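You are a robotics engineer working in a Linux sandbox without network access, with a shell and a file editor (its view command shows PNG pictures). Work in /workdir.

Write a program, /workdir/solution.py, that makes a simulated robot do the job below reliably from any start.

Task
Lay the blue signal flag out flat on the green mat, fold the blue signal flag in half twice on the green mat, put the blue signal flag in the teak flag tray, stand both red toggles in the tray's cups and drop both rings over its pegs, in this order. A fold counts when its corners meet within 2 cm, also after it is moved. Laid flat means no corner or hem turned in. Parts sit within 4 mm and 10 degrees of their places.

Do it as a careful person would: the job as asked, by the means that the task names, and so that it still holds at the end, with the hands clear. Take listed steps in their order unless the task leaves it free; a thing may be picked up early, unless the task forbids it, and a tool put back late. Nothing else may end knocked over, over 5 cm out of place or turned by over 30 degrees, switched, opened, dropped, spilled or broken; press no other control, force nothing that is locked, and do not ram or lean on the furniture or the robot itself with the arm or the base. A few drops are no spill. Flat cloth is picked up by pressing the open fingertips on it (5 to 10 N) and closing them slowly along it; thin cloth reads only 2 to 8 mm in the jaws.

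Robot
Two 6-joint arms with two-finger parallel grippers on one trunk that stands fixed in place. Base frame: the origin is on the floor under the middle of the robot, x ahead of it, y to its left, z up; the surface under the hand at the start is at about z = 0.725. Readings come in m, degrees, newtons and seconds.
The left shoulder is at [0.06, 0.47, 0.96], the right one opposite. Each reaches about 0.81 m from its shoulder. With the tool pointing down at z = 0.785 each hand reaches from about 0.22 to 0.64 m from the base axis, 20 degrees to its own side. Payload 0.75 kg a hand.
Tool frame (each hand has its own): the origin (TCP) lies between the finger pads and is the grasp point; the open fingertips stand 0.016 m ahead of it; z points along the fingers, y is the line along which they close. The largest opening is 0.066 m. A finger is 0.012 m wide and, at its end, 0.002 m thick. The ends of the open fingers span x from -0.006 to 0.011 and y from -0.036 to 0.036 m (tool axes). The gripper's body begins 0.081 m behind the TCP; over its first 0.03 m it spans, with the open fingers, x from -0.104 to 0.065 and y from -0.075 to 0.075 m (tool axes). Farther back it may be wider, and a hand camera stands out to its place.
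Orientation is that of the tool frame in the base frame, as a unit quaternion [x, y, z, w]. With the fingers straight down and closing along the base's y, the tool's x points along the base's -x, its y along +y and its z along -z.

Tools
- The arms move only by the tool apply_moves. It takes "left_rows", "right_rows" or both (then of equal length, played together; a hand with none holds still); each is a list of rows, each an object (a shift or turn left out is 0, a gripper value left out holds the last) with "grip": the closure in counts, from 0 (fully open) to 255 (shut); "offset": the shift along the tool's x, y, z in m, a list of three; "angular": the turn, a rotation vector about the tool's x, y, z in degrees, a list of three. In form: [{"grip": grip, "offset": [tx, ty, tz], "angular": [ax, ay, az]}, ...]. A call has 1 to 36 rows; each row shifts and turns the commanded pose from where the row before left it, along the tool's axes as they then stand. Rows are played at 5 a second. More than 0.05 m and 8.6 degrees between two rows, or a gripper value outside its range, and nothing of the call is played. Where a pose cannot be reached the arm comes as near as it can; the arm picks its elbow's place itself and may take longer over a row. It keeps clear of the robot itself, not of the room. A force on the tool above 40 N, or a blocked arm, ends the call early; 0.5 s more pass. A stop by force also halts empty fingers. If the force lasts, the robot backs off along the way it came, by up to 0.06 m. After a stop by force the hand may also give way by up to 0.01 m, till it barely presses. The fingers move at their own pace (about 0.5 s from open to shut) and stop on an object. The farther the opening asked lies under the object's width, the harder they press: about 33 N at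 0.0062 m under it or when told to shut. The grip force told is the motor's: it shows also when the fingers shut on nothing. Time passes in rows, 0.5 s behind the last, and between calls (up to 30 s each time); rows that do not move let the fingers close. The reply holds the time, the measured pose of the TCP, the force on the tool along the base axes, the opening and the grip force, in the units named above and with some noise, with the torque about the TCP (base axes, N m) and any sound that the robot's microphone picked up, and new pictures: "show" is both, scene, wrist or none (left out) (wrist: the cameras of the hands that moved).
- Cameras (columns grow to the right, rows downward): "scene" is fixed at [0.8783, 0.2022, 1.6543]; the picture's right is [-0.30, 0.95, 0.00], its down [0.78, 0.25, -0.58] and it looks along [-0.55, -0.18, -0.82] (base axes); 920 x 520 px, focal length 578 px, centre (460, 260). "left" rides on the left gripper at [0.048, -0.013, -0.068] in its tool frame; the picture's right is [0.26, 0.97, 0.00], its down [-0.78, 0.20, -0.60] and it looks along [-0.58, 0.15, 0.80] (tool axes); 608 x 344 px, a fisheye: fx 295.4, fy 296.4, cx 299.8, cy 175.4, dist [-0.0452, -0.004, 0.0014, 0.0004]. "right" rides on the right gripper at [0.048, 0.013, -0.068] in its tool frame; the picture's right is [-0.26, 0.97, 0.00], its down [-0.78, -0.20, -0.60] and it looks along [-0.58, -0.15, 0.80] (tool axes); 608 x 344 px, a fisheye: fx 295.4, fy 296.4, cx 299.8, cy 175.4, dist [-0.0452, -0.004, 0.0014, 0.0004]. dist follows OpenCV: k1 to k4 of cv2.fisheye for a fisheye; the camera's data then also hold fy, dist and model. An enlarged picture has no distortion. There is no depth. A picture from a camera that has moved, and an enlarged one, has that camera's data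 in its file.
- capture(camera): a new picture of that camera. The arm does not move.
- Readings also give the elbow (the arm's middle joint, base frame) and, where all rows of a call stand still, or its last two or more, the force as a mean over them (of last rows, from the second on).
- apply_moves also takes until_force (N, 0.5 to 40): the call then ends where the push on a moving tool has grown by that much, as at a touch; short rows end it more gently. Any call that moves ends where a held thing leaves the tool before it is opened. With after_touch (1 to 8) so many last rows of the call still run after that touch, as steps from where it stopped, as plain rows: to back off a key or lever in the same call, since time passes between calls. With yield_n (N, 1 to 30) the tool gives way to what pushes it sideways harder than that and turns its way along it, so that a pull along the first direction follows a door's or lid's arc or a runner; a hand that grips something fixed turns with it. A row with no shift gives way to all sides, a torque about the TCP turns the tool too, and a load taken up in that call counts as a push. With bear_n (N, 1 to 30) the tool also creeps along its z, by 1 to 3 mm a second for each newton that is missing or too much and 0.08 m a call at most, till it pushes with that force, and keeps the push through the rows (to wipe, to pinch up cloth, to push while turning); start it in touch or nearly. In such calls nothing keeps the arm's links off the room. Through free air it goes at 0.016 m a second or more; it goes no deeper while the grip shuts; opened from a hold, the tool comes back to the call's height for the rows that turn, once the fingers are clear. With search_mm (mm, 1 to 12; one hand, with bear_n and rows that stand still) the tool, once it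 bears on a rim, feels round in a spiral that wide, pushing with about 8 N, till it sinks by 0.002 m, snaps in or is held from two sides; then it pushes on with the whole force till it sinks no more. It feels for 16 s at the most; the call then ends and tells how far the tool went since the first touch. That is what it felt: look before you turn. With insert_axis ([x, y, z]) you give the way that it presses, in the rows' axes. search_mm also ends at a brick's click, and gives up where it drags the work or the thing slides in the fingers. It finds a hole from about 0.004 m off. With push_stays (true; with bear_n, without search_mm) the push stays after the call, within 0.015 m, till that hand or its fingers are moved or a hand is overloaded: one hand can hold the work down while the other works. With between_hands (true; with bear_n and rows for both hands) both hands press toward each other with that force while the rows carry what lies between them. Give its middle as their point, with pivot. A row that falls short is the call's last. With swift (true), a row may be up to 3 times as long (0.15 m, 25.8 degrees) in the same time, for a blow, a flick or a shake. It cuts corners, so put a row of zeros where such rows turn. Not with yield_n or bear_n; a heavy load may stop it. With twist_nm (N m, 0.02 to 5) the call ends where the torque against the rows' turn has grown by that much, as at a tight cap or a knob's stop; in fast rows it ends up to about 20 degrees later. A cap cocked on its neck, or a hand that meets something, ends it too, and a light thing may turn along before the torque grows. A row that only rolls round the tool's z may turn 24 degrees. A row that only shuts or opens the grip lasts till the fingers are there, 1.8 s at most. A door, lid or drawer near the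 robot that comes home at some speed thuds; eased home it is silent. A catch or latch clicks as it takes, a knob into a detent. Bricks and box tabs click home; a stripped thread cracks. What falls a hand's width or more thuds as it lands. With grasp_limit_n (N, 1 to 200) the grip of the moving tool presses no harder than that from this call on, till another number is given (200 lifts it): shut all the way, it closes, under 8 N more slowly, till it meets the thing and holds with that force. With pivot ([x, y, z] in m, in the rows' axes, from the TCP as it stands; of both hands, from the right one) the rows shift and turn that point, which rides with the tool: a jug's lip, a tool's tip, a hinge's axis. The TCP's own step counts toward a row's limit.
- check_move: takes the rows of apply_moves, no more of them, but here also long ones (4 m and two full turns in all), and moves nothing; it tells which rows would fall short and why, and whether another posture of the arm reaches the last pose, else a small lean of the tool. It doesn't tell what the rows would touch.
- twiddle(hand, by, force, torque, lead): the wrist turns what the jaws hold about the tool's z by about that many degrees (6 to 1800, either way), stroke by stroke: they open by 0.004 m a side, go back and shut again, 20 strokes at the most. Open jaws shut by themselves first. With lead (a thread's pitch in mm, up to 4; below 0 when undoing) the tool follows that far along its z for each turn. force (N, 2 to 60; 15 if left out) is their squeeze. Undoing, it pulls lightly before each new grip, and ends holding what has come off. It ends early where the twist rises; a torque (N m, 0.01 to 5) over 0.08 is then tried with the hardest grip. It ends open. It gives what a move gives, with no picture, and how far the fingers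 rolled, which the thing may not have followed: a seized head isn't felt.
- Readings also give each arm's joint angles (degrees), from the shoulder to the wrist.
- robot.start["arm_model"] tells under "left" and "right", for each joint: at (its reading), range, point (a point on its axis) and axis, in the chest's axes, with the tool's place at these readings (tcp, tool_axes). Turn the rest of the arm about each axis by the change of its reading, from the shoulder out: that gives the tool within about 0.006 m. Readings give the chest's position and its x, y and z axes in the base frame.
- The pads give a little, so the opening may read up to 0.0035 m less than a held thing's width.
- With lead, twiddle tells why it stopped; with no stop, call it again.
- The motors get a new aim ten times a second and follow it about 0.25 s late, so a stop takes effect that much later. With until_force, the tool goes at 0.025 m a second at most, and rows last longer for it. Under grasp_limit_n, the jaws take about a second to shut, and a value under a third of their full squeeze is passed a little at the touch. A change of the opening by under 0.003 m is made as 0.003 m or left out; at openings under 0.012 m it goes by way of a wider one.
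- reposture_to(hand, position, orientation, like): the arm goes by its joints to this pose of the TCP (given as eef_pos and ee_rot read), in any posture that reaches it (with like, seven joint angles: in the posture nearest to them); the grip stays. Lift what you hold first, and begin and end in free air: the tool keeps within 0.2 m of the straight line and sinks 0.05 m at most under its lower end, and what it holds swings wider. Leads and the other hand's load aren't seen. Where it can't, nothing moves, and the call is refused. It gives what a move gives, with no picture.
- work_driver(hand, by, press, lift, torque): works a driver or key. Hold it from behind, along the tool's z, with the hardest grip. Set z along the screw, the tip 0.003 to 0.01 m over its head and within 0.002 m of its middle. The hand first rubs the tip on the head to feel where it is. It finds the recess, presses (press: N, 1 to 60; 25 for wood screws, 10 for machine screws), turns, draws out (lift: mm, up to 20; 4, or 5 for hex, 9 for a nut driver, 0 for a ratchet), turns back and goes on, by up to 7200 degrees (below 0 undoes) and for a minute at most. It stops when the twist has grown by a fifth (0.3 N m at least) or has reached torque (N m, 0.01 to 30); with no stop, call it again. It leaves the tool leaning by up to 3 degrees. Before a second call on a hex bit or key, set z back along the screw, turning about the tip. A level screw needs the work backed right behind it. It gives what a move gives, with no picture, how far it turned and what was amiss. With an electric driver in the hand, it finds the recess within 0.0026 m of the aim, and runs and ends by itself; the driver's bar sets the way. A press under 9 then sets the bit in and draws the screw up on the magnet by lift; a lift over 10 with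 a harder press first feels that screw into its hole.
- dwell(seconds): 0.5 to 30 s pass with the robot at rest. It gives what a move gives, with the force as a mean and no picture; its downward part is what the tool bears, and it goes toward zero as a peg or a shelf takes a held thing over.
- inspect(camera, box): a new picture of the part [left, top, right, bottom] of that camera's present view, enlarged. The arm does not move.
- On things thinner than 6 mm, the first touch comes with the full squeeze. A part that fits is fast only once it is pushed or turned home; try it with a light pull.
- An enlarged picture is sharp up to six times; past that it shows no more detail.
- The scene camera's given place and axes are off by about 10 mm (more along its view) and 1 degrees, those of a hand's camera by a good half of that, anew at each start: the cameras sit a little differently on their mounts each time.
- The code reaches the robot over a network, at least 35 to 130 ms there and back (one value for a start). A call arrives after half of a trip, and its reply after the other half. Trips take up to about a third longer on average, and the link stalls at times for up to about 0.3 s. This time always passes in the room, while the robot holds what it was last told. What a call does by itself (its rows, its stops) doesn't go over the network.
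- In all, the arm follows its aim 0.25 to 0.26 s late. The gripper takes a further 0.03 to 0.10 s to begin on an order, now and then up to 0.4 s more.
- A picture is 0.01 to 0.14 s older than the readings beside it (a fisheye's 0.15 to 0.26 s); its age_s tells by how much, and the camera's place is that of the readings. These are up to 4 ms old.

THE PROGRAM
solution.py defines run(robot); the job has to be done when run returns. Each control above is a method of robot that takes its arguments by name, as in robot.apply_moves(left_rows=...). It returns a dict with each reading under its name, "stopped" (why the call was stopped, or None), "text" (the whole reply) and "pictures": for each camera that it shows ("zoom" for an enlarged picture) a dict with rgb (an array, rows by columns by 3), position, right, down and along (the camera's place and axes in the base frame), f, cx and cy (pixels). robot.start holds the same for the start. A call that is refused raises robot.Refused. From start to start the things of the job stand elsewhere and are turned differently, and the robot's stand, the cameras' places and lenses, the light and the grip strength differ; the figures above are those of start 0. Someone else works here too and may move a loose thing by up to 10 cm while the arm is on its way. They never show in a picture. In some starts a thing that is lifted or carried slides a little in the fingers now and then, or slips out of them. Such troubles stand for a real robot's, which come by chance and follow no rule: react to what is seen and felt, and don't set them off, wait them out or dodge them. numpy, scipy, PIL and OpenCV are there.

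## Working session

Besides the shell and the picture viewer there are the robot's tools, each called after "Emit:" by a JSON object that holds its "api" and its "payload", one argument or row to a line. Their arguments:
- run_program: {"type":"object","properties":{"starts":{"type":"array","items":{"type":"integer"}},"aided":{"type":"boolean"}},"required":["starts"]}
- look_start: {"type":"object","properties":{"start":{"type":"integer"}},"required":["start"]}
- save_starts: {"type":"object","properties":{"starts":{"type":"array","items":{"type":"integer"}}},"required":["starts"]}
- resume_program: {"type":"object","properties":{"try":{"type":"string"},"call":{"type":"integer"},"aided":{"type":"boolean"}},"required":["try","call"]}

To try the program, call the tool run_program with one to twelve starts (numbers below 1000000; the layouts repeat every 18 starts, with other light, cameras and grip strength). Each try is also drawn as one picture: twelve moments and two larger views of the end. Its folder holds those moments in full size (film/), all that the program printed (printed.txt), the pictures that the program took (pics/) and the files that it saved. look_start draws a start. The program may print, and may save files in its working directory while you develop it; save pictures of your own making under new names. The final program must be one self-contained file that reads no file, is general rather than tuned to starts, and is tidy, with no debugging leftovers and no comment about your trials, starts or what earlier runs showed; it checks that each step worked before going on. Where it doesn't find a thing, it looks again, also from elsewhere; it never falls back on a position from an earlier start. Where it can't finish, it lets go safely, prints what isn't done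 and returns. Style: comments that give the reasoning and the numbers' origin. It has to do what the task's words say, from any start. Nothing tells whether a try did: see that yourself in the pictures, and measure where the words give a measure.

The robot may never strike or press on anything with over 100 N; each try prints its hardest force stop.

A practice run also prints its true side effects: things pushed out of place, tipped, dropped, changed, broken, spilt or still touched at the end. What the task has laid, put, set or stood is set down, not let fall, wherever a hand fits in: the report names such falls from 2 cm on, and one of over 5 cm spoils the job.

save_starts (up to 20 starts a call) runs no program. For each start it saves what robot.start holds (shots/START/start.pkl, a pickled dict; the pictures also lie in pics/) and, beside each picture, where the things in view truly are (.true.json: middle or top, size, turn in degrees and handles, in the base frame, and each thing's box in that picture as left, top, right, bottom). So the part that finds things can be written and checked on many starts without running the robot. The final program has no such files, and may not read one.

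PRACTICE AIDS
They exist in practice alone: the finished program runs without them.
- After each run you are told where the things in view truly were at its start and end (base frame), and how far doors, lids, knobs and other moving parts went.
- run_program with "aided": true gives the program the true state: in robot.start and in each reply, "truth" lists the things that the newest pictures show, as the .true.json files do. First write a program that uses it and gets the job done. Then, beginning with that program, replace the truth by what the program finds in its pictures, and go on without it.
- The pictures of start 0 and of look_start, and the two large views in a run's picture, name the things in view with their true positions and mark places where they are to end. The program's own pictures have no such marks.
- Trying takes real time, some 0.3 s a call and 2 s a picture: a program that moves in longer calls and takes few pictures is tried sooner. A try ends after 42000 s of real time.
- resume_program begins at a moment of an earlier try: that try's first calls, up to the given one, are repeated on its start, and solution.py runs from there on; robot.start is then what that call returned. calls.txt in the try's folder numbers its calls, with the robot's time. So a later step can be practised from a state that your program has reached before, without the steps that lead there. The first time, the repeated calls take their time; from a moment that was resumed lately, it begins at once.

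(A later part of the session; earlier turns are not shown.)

Emit:
{"api": "run_program", "payload": {
  "starts": [235,236,237,239,241,243,244,245,246,248,249,251],
  "aided": true
}}

```text
start 235: the program ran to its end; ended at 229 s after 178 calls; force stops 0; side effects: none; picture: runs/052_start235/film.png
truly, at the start (base frame, m): blue signal flag middle [0.466, -0.03, 0.732], its own corners [[0.327, 0.091, 0.725], [0.318, -0.163, 0.736], [0.618, -0.155, 0.725], [0.622, 0.04, 0.727]], 63% lying open; green mat top [0.465, -0.045, 0.725], turned -90.0 degrees; teak flag tray inside top [0.512, -0.373, 0.731], turned -96.0 degrees; teak flag tray middle [0.487, -0.371, 0.741], turned -96.0 degrees; flag toggle middle [0.302, 0.32, 0.734], turned 84.0 degrees; halyard ring middle [0.382, 0.382, 0.728], turned -20.0 degrees; flag toggle middle [0.498, 0.3, 0.734], turned -92.0 degrees; halyard ring middle [0.351, 0.215, 0.737], turned 100.0 degrees; toggle board middle [0.394, 0.277, 0.733], turned -94.0 degrees
truly, at the end (base frame, m): blue signal flag middle [0.398, -0.36, 0.741], its own corners [[0.341, -0.31, 0.752], [0.339, -0.339, 0.731], [0.352, -0.295, 0.743], [0.37, -0.307, 0.741]], 15% lying open; green mat top [0.465, -0.045, 0.725], turned -90.0 degrees; teak flag tray inside top [0.45, -0.408, 0.731], turned -91.0 degrees; teak flag tray middle [0.425, -0.408, 0.741], turned -91.0 degrees; flag toggle middle [0.302, 0.32, 0.734], turned 84.0 degrees; halyard ring middle [0.382, 0.382, 0.728], turned -20.0 degrees; flag toggle middle [0.498, 0.3, 0.734], turned -92.0 degrees; halyard ring middle [0.351, 0.215, 0.737], turned 100.0 degrees; toggle board middle [0.394, 0.277, 0.733], turned -94.0 degrees

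start 236: the program ran to its end; ended at 216 s after 169 calls; force stops 0; side effects: none; picture: runs/052_start236/film.png
truly, at the start (base frame, m): blue signal flag middle [0.416, 0.07, 0.732], its own corners [[0.277, 0.191, 0.725], [0.268, -0.063, 0.736], [0.568, -0.055, 0.725], [0.572, 0.14, 0.727]], 63% lying open; green mat top [0.415, 0.055, 0.725], turned -90.0 degrees; teak flag tray inside top [0.47, -0.278, 0.731], turned -106.0 degrees; teak flag tray middle [0.446, -0.271, 0.741], turned -106.0 degrees; flag toggle middle [0.272, 0.475, 0.747], turned -56.0 degrees; halyard ring middle [0.261, 0.421, 0.728], turned -168.0 degrees; flag toggle middle [0.381, 0.326, 0.756], turned -105.0 degrees; halyard ring middle [0.289, 0.363, 0.737], turned -153.0 degrees; toggle board middle [0.35, 0.385, 0.733], turned -90.0 degrees
truly, at the end (base frame, m): blue signal flag middle [0.398, -0.371, 0.738], its own corners [[0.357, -0.309, 0.75], [0.358, -0.308, 0.732], [0.358, -0.31, 0.736], [0.367, -0.305, 0.737]], 15% lying open; green mat top [0.415, 0.055, 0.725], turned -90.0 degrees; teak flag tray inside top [0.446, -0.405, 0.731], turned -104.0 degrees; teak flag tray middle [0.422, -0.4, 0.741], turned -104.0 degrees; flag toggle middle [0.272, 0.475, 0.747], turned -56.0 degrees; halyard ring middle [0.261, 0.421, 0.728], turned -168.0 degrees; flag toggle middle [0.381, 0.326, 0.756], turned -105.0 degrees; halyard ring middle [0.289, 0.363, 0.737], turned -153.0 degrees; toggle board middle [0.35, 0.385, 0.733], turned -90.0 degrees

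start 237: the program ran to its end; ended at 152 s after 109 calls; force stops 0; side effects: none; picture: runs/052_start237/film.png
truly, at the start (base frame, m): blue signal flag middle [0.416, -0.03, 0.732], its own corners [[0.277, 0.091, 0.725], [0.268, -0.163, 0.736], [0.568, -0.155, 0.725], [0.572, 0.04, 0.727]], 63% lying open; green mat top [0.415, -0.045, 0.725], turned -90.0 degrees; teak flag tray inside top [0.394, -0.436, 0.731], turned -101.0 degrees; teak flag tray middle [0.369, -0.431, 0.741], turned -101.0 degrees; flag toggle middle [0.297, 0.31, 0.734], turned -86.0 degrees; halyard ring middle [0.353, 0.386, 0.728], turned -95.0 degrees; flag toggle middle [0.429, 0.309, 0.756], turned 125.0 degrees; halyard ring middle [0.327, 0.241, 0.737], turned 90.0 degrees; toggle board middle [0.389, 0.27, 0.733], turned -91.0 degrees
truly, at the end (base frame, m): blue signal flag middle [0.429, -0.46, 0.741], its own corners [[0.364, -0.402, 0.732], [0.375, -0.395, 0.734], [0.464, -0.345, 0.758], [0.449, -0.339, 0.766]], 22% lying open; green mat top [0.415, -0.045, 0.725], turned -90.0 degrees; teak flag tray inside top [0.439, -0.467, 0.731], turned -100.0 degrees; teak flag tray middle [0.414, -0.462, 0.741], turned -100.0 degrees; flag toggle middle [0.297, 0.31, 0.734], turned -86.0 degrees; halyard ring middle [0.353, 0.386, 0.728], turned -95.0 degrees; flag toggle middle [0.429, 0.309, 0.756], turned 125.0 degrees; halyard ring middle [0.327, 0.241, 0.737], turned 90.0 degrees; toggle board middle [0.389, 0.27, 0.733], turned -91.0 degrees; teak scrubbing brush middle [0.895, -0.415, 0.745], turned -97.0 degrees

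start 239: the program ran to its end; ended at 142 s after 98 calls; force stops 0; side effects: none; picture: runs/052_start239/film.png
truly, at the start (base frame, m): blue signal flag middle [0.416, -0.03, 0.732], its own corners [[0.277, 0.091, 0.725], [0.268, -0.163, 0.736], [0.568, -0.155, 0.725], [0.572, 0.04, 0.727]], 63% lying open; green mat top [0.415, -0.045, 0.725], turned -90.0 degrees; teak flag tray inside top [0.41, -0.312, 0.731], turned -85.0 degrees; teak flag tray middle [0.385, -0.314, 0.741], turned -85.0 degrees; flag toggle middle [0.276, 0.396, 0.747], turned 141.0 degrees; halyard ring middle [0.334, 0.378, 0.728], turned -102.0 degrees; flag toggle middle [0.368, 0.281, 0.756], turned 175.0 degrees; halyard ring middle [0.416, 0.356, 0.734], turned -18.0 degrees; toggle board middle [0.35, 0.285, 0.733], turned -90.0 degrees
truly, at the end (base frame, m): blue signal flag middle [0.421, -0.455, 0.738], its own corners [[0.353, -0.381, 0.737], [0.352, -0.398, 0.731], [0.349, -0.387, 0.738], [0.362, -0.39, 0.731]], 15% lying open; green mat top [0.415, -0.045, 0.725], turned -90.0 degrees; teak flag tray inside top [0.416, -0.434, 0.731], turned -85.0 degrees; teak flag tray middle [0.391, -0.436, 0.741], turned -85.0 degrees; flag toggle middle [0.276, 0.396, 0.747], turned 141.0 degrees; halyard ring middle [0.334, 0.378, 0.728], turned -102.0 degrees; flag toggle middle [0.368, 0.281, 0.756], turned 175.0 degrees; halyard ring middle [0.416, 0.356, 0.734], turned -18.0 degrees; toggle board middle [0.35, 0.285, 0.733], turned -90.0 degrees

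start 241: the program ran to its end; ended at 145 s after 99 calls; force stops 0; side effects: none; picture: runs/052_start241/film.png
truly, at the start (base frame, m): blue signal flag middle [0.416, 0.07, 0.733], its own corners [[0.277, 0.192, 0.725], [0.267, -0.061, 0.735], [0.565, -0.05, 0.743], [0.572, 0.14, 0.727]], 62% lying open; green mat top [0.415, 0.055, 0.725], turned -90.0 degrees; teak flag tray inside top [0.468, -0.207, 0.731], turned -70.0 degrees; teak flag tray middle [0.445, -0.216, 0.741], turned -70.0 degrees; flag toggle middle [0.323, 0.516, 0.747], turned -12.0 degrees; halyard ring middle [0.268, 0.481, 0.728], turned -68.0 degrees; flag toggle middle [0.355, 0.326, 0.756], turned 142.0 degrees; halyard ring middle [0.403, 0.383, 0.737], turned -159.0 degrees; toggle board middle [0.352, 0.358, 0.733], turned -88.0 degrees
truly, at the end (base frame, m): blue signal flag middle [0.481, -0.389, 0.736], its own corners [[0.389, -0.341, 0.734], [0.401, -0.369, 0.731], [0.406, -0.356, 0.731], [0.388, -0.341, 0.734]], 16% lying open; green mat top [0.415, 0.055, 0.725], turned -90.0 degrees; teak flag tray inside top [0.476, -0.369, 0.731], turned -70.0 degrees; teak flag tray middle [0.452, -0.378, 0.741], turned -70.0 degrees; flag toggle middle [0.323, 0.516, 0.747], turned -12.0 degrees; halyard ring middle [0.268, 0.481, 0.728], turned -68.0 degrees; flag toggle middle [0.355, 0.326, 0.756], turned 142.0 degrees; halyard ring middle [0.403, 0.383, 0.737], turned -159.0 degrees; toggle board middle [0.352, 0.358, 0.733], turned -88.0 degrees

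start 243: the program ran to its end; ended at 226 s after 174 calls; force stops 0; side effects: none; picture: runs/052_start243/film.png
truly, at the start (base frame, m): blue signal flag middle [0.416, 0.07, 0.732], its own corners [[0.277, 0.191, 0.725], [0.268, -0.063, 0.736], [0.568, -0.055, 0.725], [0.572, 0.14, 0.727]], 63% lying open; green mat top [0.415, 0.055, 0.725], turned -90.0 degrees; teak flag tray inside top [0.438, -0.302, 0.731], turned -63.0 degrees; teak flag tray middle [0.416, -0.314, 0.741], turned -63.0 degrees; flag toggle middle [0.254, 0.485, 0.747], turned -100.0 degrees; halyard ring middle [0.353, 0.441, 0.737], turned 67.0 degrees; flag toggle middle [0.252, 0.315, 0.734], turned 90.0 degrees; halyard ring middle [0.341, 0.323, 0.737], turned -137.0 degrees; toggle board middle [0.343, 0.381, 0.733], turned -84.0 degrees
truly, at the end (base frame, m): blue signal flag middle [0.417, -0.357, 0.741], its own corners [[0.344, -0.347, 0.741], [0.357, -0.333, 0.731], [0.365, -0.322, 0.732], [0.364, -0.334, 0.732]], 14% lying open; green mat top [0.415, 0.055, 0.725], turned -90.0 degrees; teak flag tray inside top [0.445, -0.391, 0.731], turned -64.0 degrees; teak flag tray middle [0.423, -0.402, 0.741], turned -64.0 degrees; flag toggle middle [0.254, 0.485, 0.747], turned -100.0 degrees; halyard ring middle [0.353, 0.441, 0.737], turned 67.0 degrees; flag toggle middle [0.252, 0.315, 0.734], turned 90.0 degrees; halyard ring middle [0.341, 0.323, 0.737], turned -137.0 degrees; toggle board middle [0.343, 0.381, 0.733], turned -84.0 degrees

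start 244: the program ran to its end; ended at 179 s after 125 calls; force stops 0; side effects: none; picture: runs/052_start244/film.png
truly, at the start (base frame, m): blue signal flag middle [0.416, -0.03, 0.732], its own corners [[0.277, 0.091, 0.725], [0.268, -0.163, 0.736], [0.568, -0.155, 0.725], [0.572, 0.04, 0.727]], 63% lying open; green mat top [0.415, -0.045, 0.725], turned -90.0 degrees; teak flag tray inside top [0.389, -0.426, 0.731], turned -88.0 degrees; teak flag tray middle [0.364, -0.427, 0.741], turned -88.0 degrees; flag toggle middle [0.379, 0.378, 0.747], turned 138.0 degrees; halyard ring middle [0.304, 0.405, 0.728], turned 136.0 degrees; flag toggle middle [0.424, 0.211, 0.756], turned 82.0 degrees; halyard ring middle [0.333, 0.211, 0.744], turned -73.0 degrees; toggle board middle [0.354, 0.251, 0.733], turned -73.0 degrees
truly, at the end (base frame, m): blue signal flag middle [0.406, -0.458, 0.738], its own corners [[0.35, -0.397, 0.731], [0.351, -0.411, 0.731], [0.352, -0.41, 0.732], [0.354, -0.401, 0.733]], 15% lying open; green mat top [0.415, -0.045, 0.725], turned -90.0 degrees; teak flag tray inside top [0.412, -0.439, 0.731], turned -87.0 degrees; teak flag tray middle [0.387, -0.44, 0.741], turned -87.0 degrees; flag toggle middle [0.379, 0.378, 0.747], turned 138.0 degrees; halyard ring middle [0.304, 0.405, 0.728], turned 136.0 degrees; flag toggle middle [0.424, 0.211, 0.756], turned 82.0 degrees; halyard ring middle [0.333, 0.211, 0.744], turned -73.0 degrees; toggle board middle [0.354, 0.251, 0.733], turned -73.0 degrees

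start 245: the program ran to its end; ended at 123 s after 84 calls; force stops 0; side effects: none; picture: runs/052_start245/film.png
truly, at the start (base frame, m): blue signal flag middle [0.416, 0.07, 0.732], its own corners [[0.277, 0.191, 0.725], [0.268, -0.063, 0.736], [0.568, -0.055, 0.725], [0.572, 0.14, 0.727]], 63% lying open; green mat top [0.415, 0.055, 0.725], turned -90.0 degrees; teak flag tray inside top [0.442, -0.31, 0.731], turned -82.0 degrees; teak flag tray middle [0.417, -0.313, 0.741], turned -82.0 degrees; flag toggle middle [0.313, 0.499, 0.747], turned -75.0 degrees; halyard ring middle [0.26, 0.478, 0.728], turned -14.0 degrees; flag toggle middle [0.401, 0.323, 0.756], turned 74.0 degrees; halyard ring middle [0.28, 0.316, 0.734], turned 148.0 degrees; toggle board middle [0.351, 0.381, 0.733], turned -91.0 degrees
truly, at the end (base frame, m): blue signal flag middle [0.455, -0.396, 0.738], its own corners [[0.367, -0.317, 0.731], [0.39, -0.332, 0.731], [0.392, -0.328, 0.731], [0.399, -0.327, 0.731]], 20% lying open; green mat top [0.415, 0.055, 0.725], turned -90.0 degrees; teak flag tray inside top [0.444, -0.371, 0.731], turned -82.0 degrees; teak flag tray middle [0.419, -0.375, 0.741], turned -82.0 degrees; flag toggle middle [0.313, 0.499, 0.747], turned -75.0 degrees; halyard ring middle [0.26, 0.478, 0.728], turned -14.0 degrees; flag toggle middle [0.401, 0.323, 0.756], turned 74.0 degrees; halyard ring middle [0.28, 0.316, 0.734], turned 148.0 degrees; toggle board middle [0.351, 0.381, 0.733], turned -91.0 degrees

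start 246: the program ran to its end; ended at 145 s after 100 calls; force stops 0; side effects: none; picture: runs/052_start246/film.png
truly, at the start (base frame, m): blue signal flag middle [0.416, 0.12, 0.732], its own corners [[0.277, 0.241, 0.725], [0.268, -0.013, 0.736], [0.568, -0.005, 0.725], [0.572, 0.19, 0.727]], 63% lying open; green mat top [0.415, 0.105, 0.725], turned -90.0 degrees; teak flag tray inside top [0.432, -0.278, 0.731], turned -93.0 degrees; teak flag tray middle [0.407, -0.277, 0.741], turned -93.0 degrees; flag toggle middle [0.259, 0.498, 0.747], turned 37.0 degrees; halyard ring middle [0.362, 0.527, 0.728], turned -75.0 degrees; flag toggle middle [0.326, 0.372, 0.756], turned 173.0 degrees; halyard ring middle [0.32, 0.439, 0.737], turned 144.0 degrees; toggle board middle [0.35, 0.435, 0.733], turned -90.0 degrees
truly, at the end (base frame, m): blue signal flag middle [0.481, -0.372, 0.738], its own corners [[0.426, -0.289, 0.734], [0.43, -0.301, 0.731], [0.436, -0.303, 0.731], [0.44, -0.295, 0.734]], 18% lying open; green mat top [0.415, 0.105, 0.725], turned -90.0 degrees; teak flag tray inside top [0.486, -0.35, 0.731], turned -94.0 degrees; teak flag tray middle [0.461, -0.348, 0.741], turned -94.0 degrees; flag toggle middle [0.259, 0.498, 0.747], turned 37.0 degrees; halyard ring middle [0.362, 0.527, 0.728], turned -75.0 degrees; flag toggle middle [0.326, 0.372, 0.756], turned 173.0 degrees; halyard ring middle [0.32, 0.439, 0.737], turned 144.0 degrees; toggle board middle [0.35, 0.435, 0.733], turned -90.0 degrees

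start 248: the program ran to its end; ended at 165 s after 120 calls; force stops 0; side effects: none; picture: runs/052_start248/film.png
truly, at the start (base frame, m): blue signal flag middle [0.466, -0.08, 0.732], its own corners [[0.327, 0.041, 0.725], [0.318, -0.213, 0.736], [0.618, -0.205, 0.725], [0.622, -0.01, 0.727]], 63% lying open; green mat top [0.465, -0.095, 0.725], turned -90.0 degrees; teak flag tray inside top [0.493, -0.411, 0.731], turned -72.0 degrees; teak flag tray middle [0.469, -0.418, 0.741], turned -72.0 degrees; flag toggle middle [0.437, 0.36, 0.747], turned -60.0 degrees; halyard ring middle [0.351, 0.316, 0.728], turned 21.0 degrees; flag toggle middle [0.305, 0.219, 0.734], turned 82.0 degrees; halyard ring middle [0.39, 0.246, 0.741], turned 167.0 degrees; toggle board middle [0.4, 0.235, 0.733], turned -90.0 degrees
truly, at the end (base frame, m): blue signal flag middle [0.489, -0.477, 0.737], its own corners [[0.406, -0.425, 0.734], [0.421, -0.431, 0.731], [0.419, -0.419, 0.731], [0.422, -0.416, 0.739]], 19% lying open; green mat top [0.465, -0.095, 0.725], turned -90.0 degrees; teak flag tray inside top [0.487, -0.461, 0.731], turned -72.0 degrees; teak flag tray middle [0.463, -0.469, 0.741], turned -72.0 degrees; flag toggle middle [0.437, 0.36, 0.747], turned -60.0 degrees; halyard ring middle [0.351, 0.316, 0.728], turned 21.0 degrees; flag toggle middle [0.305, 0.219, 0.734], turned 82.0 degrees; halyard ring middle [0.39, 0.246, 0.741], turned 167.0 degrees; toggle board middle [0.4, 0.235, 0.733], turned -90.0 degrees

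start 249: the program ran to its end; ended at 147 s after 100 calls; force stops 0; side effects: none; picture: runs/052_start249/film.png
truly, at the start (base frame, m): blue signal flag middle [0.416, -0.03, 0.732], its own corners [[0.277, 0.091, 0.725], [0.268, -0.163, 0.736], [0.568, -0.155, 0.725], [0.572, 0.04, 0.727]], 63% lying open; green mat top [0.415, -0.045, 0.725], turned -90.0 degrees; teak flag tray inside top [0.394, -0.397, 0.731], turned -104.0 degrees; teak flag tray middle [0.37, -0.39, 0.741], turned -104.0 degrees; flag toggle middle [0.372, 0.427, 0.734], turned -155.0 degrees; halyard ring middle [0.298, 0.356, 0.734], turned -77.0 degrees; flag toggle middle [0.401, 0.374, 0.734], turned 162.0 degrees; halyard ring middle [0.425, 0.238, 0.735], turned -94.0 degrees; toggle board middle [0.35, 0.285, 0.733], turned -90.0 degrees
truly, at the end (base frame, m): blue signal flag middle [0.43, -0.483, 0.737], its own corners [[0.373, -0.397, 0.731], [0.379, -0.417, 0.731], [0.378, -0.414, 0.731], [0.396, -0.419, 0.734]], 18% lying open; green mat top [0.415, -0.045, 0.725], turned -90.0 degrees; teak flag tray inside top [0.432, -0.467, 0.731], turned -104.0 degrees; teak flag tray middle [0.408, -0.461, 0.741], turned -104.0 degrees; flag toggle middle [0.372, 0.427, 0.734], turned -155.0 degrees; halyard ring middle [0.298, 0.356, 0.734], turned -77.0 degrees; flag toggle middle [0.401, 0.374, 0.734], turned 162.0 degrees; halyard ring middle [0.425, 0.238, 0.735], turned -94.0 degrees; toggle board middle [0.35, 0.285, 0.733], turned -90.0 degrees

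start 251: the program ran to its end; ended at 148 s after 98 calls; force stops 0; side effects: none; picture: runs/052_start251/film.png
truly, at the start (base frame, m): blue signal flag middle [0.416, -0.03, 0.732], its own corners [[0.277, 0.091, 0.725], [0.268, -0.163, 0.736], [0.568, -0.155, 0.725], [0.572, 0.04, 0.727]], 63% lying open; green mat top [0.415, -0.045, 0.725], turned -90.0 degrees; teak flag tray inside top [0.426, -0.382, 0.731], turned -114.0 degrees; teak flag tray middle [0.403, -0.372, 0.741], turned -114.0 degrees; flag toggle middle [0.313, 0.401, 0.747], turned 142.0 degrees; halyard ring middle [0.371, 0.386, 0.728], turned -47.0 degrees; flag toggle middle [0.406, 0.215, 0.756], turned -60.0 degrees; halyard ring middle [0.361, 0.285, 0.737], turned -129.0 degrees; toggle board middle [0.348, 0.259, 0.733], turned -79.0 degrees
truly, at the end (base frame, m): blue signal flag middle [0.436, -0.507, 0.738], its own corners [[0.379, -0.402, 0.735], [0.402, -0.416, 0.731], [0.41, -0.416, 0.731], [0.398, -0.41, 0.731]], 20% lying open; green mat top [0.415, -0.045, 0.725], turned -90.0 degrees; teak flag tray inside top [0.438, -0.487, 0.731], turned -114.0 degrees; teak flag tray middle [0.415, -0.477, 0.741], turned -114.0 degrees; flag toggle middle [0.313, 0.401, 0.747], turned 142.0 degrees; halyard ring middle [0.371, 0.386, 0.728], turned -47.0 degrees; flag toggle middle [0.406, 0.215, 0.756], turned -60.0 degrees; halyard ring middle [0.361, 0.285, 0.737], turned -129.0 degrees; toggle board middle [0.348, 0.259, 0.733], turned -79.0 degrees
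```

```bash
cd /workdir; R=$(ls -d runs/*_start251 | tail -1 | cut -c6-8); echo $R; for d in runs/${R}_start*; do echo "== ${d##*start}"; grep -h '^P FOLD1\|^Q FOLD2\|^Q SQ\|^Q STOWED\|TROUBLE\|Error\|GIVE' $d/log.txt | cut -c1-140; done
```

```text
052
== 235
P FOLD1   t57 L short/in/z [-29, 45] [7, 1] R [-5, -6] [9, 4] at [363, 154] [359, -216] 0.45 0.743
Q FOLD2   t98 MAX 151 H 150 at [396,-11] [[-77,-13,17],[-36,-23,0],[46,0,2],[66,35,35]] top 0.8 w65.8 w14.5 
Q SQ      t175 MAX 91 H 90 at [436,-358] [[-40,-18,9],[-24,-33,6],[30,39,20],[33,11,19]] top 0.785 w65.8 w11.8 
Q SQ      t190 MAX 85 H 83 at [409,-353] [[-28,-16,16],[-21,-35,6],[17,39,21],[30,12,16]] top 0.771 w65.8 w11.5 
Q SQ      t208 MAX 54 H 51 at [370,-327] [[-11,3,24],[-12,-27,6],[3,22,22],[20,4,15]] top 0.775 w65.8 w11.8 
Q SQ      t227 MAX 47 H 46 at [347,-312] [[-10,3,27],[-12,-26,6],[1,18,18],[19,6,16]] top 0.777 w65.8 w11.5 
   WOULD GIVE UP 35
Q STOWED  t229 MAX 47 H 46 at [347,-312] [[-10,3,27],[-12,-26,6],[1,18,18],[19,6,16]] top 0.776 w65.8 w65.8 
== 236
P FOLD1   t76 L short/in/z [-25, 28] [9, 0] R [-12, -7] [9, 3] at [351, 212] [350, -158] 0.49 0.745
Q FOLD2   t111 MAX 42 H 42 at [311,95] [[-2,20,0],[-16,-16,0],[-4,-2,0],[23,-1,1]] top 0.764 w14.5 w65.9 
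Q SQ      t133 MAX 35 H 32 at [284,110] [[-9,12,13],[-5,-3,0],[-1,-1,0],[16,-8,0]] top 0.76 w12.0 w65.9 
Q SQ      t183 MAX 32 H 32 at [380,-336] [[-6,-3,11],[-9,-6,6],[-4,-3,6],[18,12,6]] top 0.774 w65.5 w11.5 
Q SQ      t200 MAX 21 H 20 at [371,-319] [[-4,0,24],[-6,-2,7],[-5,-3,10],[14,4,14]] top 0.77 w65.5 w11.8 
Q SQ      t215 MAX 18 H 11 at [361,-306] [[-3,-1,25],[-2,0,7],[-2,-2,11],[7,3,12]] top 0.772 w65.5 w12.4 
Q STOWED  t216 MAX 18 H 11 at [361,-306] [[-3,-1,25],[-2,0,7],[-2,-2,11],[7,3,12]] top 0.772 w65.5 w65.9 
== 237
P FOLD1   t61 L short/in/z [-11, -5] [0, 0] R [-5, -2] [9, 2] at [354, 153] [353, -219] 0.47 0.741
Q FOLD2   t93 MAX 138 H 137 at [346,10] [[-58,-24,0],[-34,-9,0],[34,-15,0],[58,49,15]] top 0.789 w66.1 w14.6 
Q SQ      t114 MAX 115 H 115 at [328,19] [[-41,-18,1],[-39,-13,5],[28,-17,5],[52,49,12]] top 0.775 w66.1 w11.8 
Q STOWED  t152 MAX 118 H 115 at [404,-371] [[-49,-32,7],[-38,-25,9],[51,25,33],[36,31,41]] top 0.794 w66.1 w66.1 
== 239
P FOLD1   t60 L short/in/z [-7, -3] [1, 0] R [-2, -7] [11, 3] at [366, 158] [361, -211] 0.44 0.74
Q FOLD2   t87 MAX 28 H 28 at [341,-7] [[1,1,1],[-11,-6,0],[-5,4,0],[16,3,0]] top 0.766 w65.9 w15.0 
Q SQ      t106 MAX 15 H 13 at [331,-2] [[-2,3,9],[-2,-3,0],[-5,3,7],[8,-3,0]] top 0.764 w65.9 w12.2 
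Q STOWED  t141 MAX 18 H 17 at [358,-389] [[-1,8,12],[-2,-9,6],[-5,2,13],[8,-1,6]] top 0.775 w65.9 w65.9 
== 241
P FOLD1   t60 L short/in/z [-3, -2] [1, 0] R [-7, -9] [9, 3] at [365, 214] [366, -153] 0.42 0.74
Q FOLD2   t89 MAX 28 H 28 at [317,110] [[-16,1,0],[5,-12,0],[12,-3,0],[0,14,0]] top 0.757 w14.6 w66.0 
Q SQ      t110 MAX 26 H 26 at [298,129] [[-5,8,2],[-3,-14,0],[9,-6,0],[-2,12,3]] top 0.756 w12.0 w66.0 
Q STOWED  t144 MAX 31 H 31 at [396,-354] [[-7,11,9],[5,-17,6],[10,-4,6],[-8,11,9]] top 0.762 w65.8 w66.0 
== 243
P FOLD1   t57 L short/in/z [-15, -4] [0, 0] R [1, 1] [10, 2] at [352, 216] [351, -159] 0.48 0.739
Q FOLD2   t96 MAX 143 H 142 at [364,114] [[-65,-28,2],[-29,2,0],[30,-7,1],[63,34,18]] top 0.778 w15.4 w65.9 
Q SQ      t118 MAX 74 H 74 at [324,148] [[-30,-19,1],[-20,-12,3],[27,-2,1],[22,34,3]] top 0.771 w11.5 w65.9 
Q SQ      t136 MAX 59 H 59 at [305,181] [[-24,-7,0],[-15,-1,1],[34,6,2],[6,2,0]] top 0.767 w12.2 w65.9 
Q SQ      t153 MAX 41 H 41 at [297,223] [[-21,-2,0],[-8,4,2],[20,-2,0],[10,1,0]] top 0.767 w11.8 w65.9 
Q SQ      t170 MAX 32 H 32 at [288,252] [[-15,2,3],[-4,7,1],[16,-5,0],[5,-4,2]] top 0.766 w11.5 w65.9 
   WOULD GIVE UP 25
Q SQ      t224 MAX 34 H 33 at [360,-333] [[-14,-13,16],[-1,1,6],[8,12,7],[7,0,7]] top 0.771 w65.6 w12.2 
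Q STOWED  t226 MAX 34 H 33 at [360,-333] [[-14,-13,16],[-1,1,6],[8,12,7],[7,0,7]] top 0.771 w65.6 w65.9 
== 244
P FOLD1   t60 L short/in/z [-4, -2] [1, 0] R [2, -4] [9, 3] at [366, 154] [362, -219] 0.44 0.741
Q FOLD2   t88 MAX 20 H 20 at [323,-12] [[-3,2,0],[-3,-8,0],[-2,-3,0],[7,9,0]] top 0.759 w66.0 w15.0 
Q SQ      t109 MAX 22 H 22 at [316,-6] [[-5,3,0],[-2,-8,0],[-5,-4,0],[13,8,4]] top 0.759 w66.0 w12.5 
Q SQ      t126 MAX 17 H 17 at [312,5] [[-1,4,5],[-3,-9,0],[3,-3,1],[2,7,2]] top 0.76 w66.0 w12.0 
Q SQ      t142 MAX 6 H 6 at [297,8] [[-3,2,1],[0,-2,0],[3,0,0],[-1,-1,3]] top 0.76 w66.0 w11.5 
Q STOWED  t179 MAX 14 H 14 at [356,-404] [[-2,8,6],[-1,-6,6],[0,-5,7],[2,4,8]] top 0.766 w66.0 w65.8 
== 245
P FOLD1   t59 L short/in/z [-27, 25] [10, 0] R [2, 1] [10, 3] at [355, 219] [354, -153] 0.47 0.742
Q FOLD2   t86 MAX 36 H 36 at [337,102] [[-20,8,0],[0,-9,0],[4,-4,0],[16,3,0]] top 0.757 w14.4 w65.9 
Q STOWED  t123 MAX 34 H 34 at [391,-330] [[-20,9,6],[3,-6,6],[5,-2,6],[12,-1,6]] top 0.765 w65.9 w65.9 
== 246
P FOLD1   t64 L short/in/z [-9, -3] [0, 0] R [-1, -1] [10, 3] at [357, 267] [352, -106] 0.47 0.739
Q FOLD2   t90 MAX 25 H 25 at [323,114] [[-6,3,0],[-6,-8,0],[-2,-3,0],[13,9,0]] top 0.757 w14.8 w65.8 
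Q SQ      t111 MAX 15 H 14 at [319,135] [[-6,6,2],[-4,-6,0],[3,-4,0],[7,4,4]] top 0.758 w12.0 w65.8 
Q STOWED  t145 MAX 17 H 17 at [431,-294] [[-7,8,9],[-3,-4,6],[3,-6,6],[7,2,9]] top 0.769 w65.8 w65.5 
== 248
P FOLD1   t58 L short/in/z [-3, -6] [1, 0] R [6, -2] [14, 3] at [360, 123] [355, -249] 0.47 0.74
Q FOLD2   t93 MAX 37 H 37 at [370,3] [[-21,-10,0],[15,-1,0],[13,5,0],[-7,5,0]] top 0.754 w65.9 w15.2 
Q SQ      t113 MAX 17 H 16 at [356,14] [[-11,-1,0],[5,-5,0],[2,0,0],[3,7,4]] top 0.755 w65.9 w11.7 
Q SQ      t128 MAX 18 H 17 at [346,25] [[-10,1,2],[6,-6,0],[3,-1,1],[0,6,3]] top 0.757 w65.9 w12.5 
Q STOWED  t165 MAX 19 H 18 at [415,-421] [[-11,-2,9],[4,-8,6],[2,4,6],[5,7,14]] top 0.763 w65.9 w66.0 
== 249
P FOLD1   t59 L short/in/z [-24, 43] [1, 2] R [0, -7] [13, 3] at [365, 154] [362, -212] 0.44 0.743
Q FOLD2   t91 MAX 44 H 44 at [332,-11] [[-14,14,0],[-6,-7,0],[-3,0,0],[24,-8,2]] top 0.757 w65.8 w15.3 
Q SQ      t110 MAX 33 H 33 at [318,-7] [[-11,12,0],[-4,-7,0],[-2,0,0],[18,-4,3]] top 0.757 w65.8 w12.5 
Q STOWED  t147 MAX 32 H 32 at [386,-417] [[-9,15,6],[-3,-5,6],[-4,-2,6],[15,-7,9]] top 0.771 w65.8 w66.0 
== 251
P FOLD1   t57 L short/in/z [-17, 9] [15, 0] R [-9, -6] [11, 6] at [347, 151] [355, -213] 0.48 0.742
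Q FOLD2   t100 MAX 36 H 36 at [318,-11] [[-20,-1,0],[6,-3,0],[16,3,0],[-2,1,0]] top 0.758 w66.1 w14.8 
Q STOWED  t148 MAX 34 H 34 at [395,-413] [[-18,9,10],[5,-5,6],[13,-5,6],[1,1,6]] top 0.766 w66.1 w66.1 
```

```bash
cd /workdir; ls; wc -l src/*.py; ls runs | tail -15
```

```text
dev
pics
runs
shots
solution.py
src
src_old
src_old2
src_old3
src_old4
src_old5
start0
    18 src/00_head.py
   225 src/10_geom.py
   282 src/20_arm.py
    28 src/25_clear.py
   198 src/30_calib.py
   117 src/40_touch.py
   131 src/45_flag_sight.py
    99 src/46_tray_sight.py
   169 src/47_part_sight.py
    94 src/50_tray.py
   141 src/60_flag.py
   304 src/65_fold.py
   254 src/70_parts.py
    47 src/90_run.py
  2107 total
049_start245
050_start245
051_start245
052_start235
052_start236
052_start237
052_start239
052_start241
052_start243
052_start244
052_start245
052_start246
052_start248
052_start249
052_start251
```

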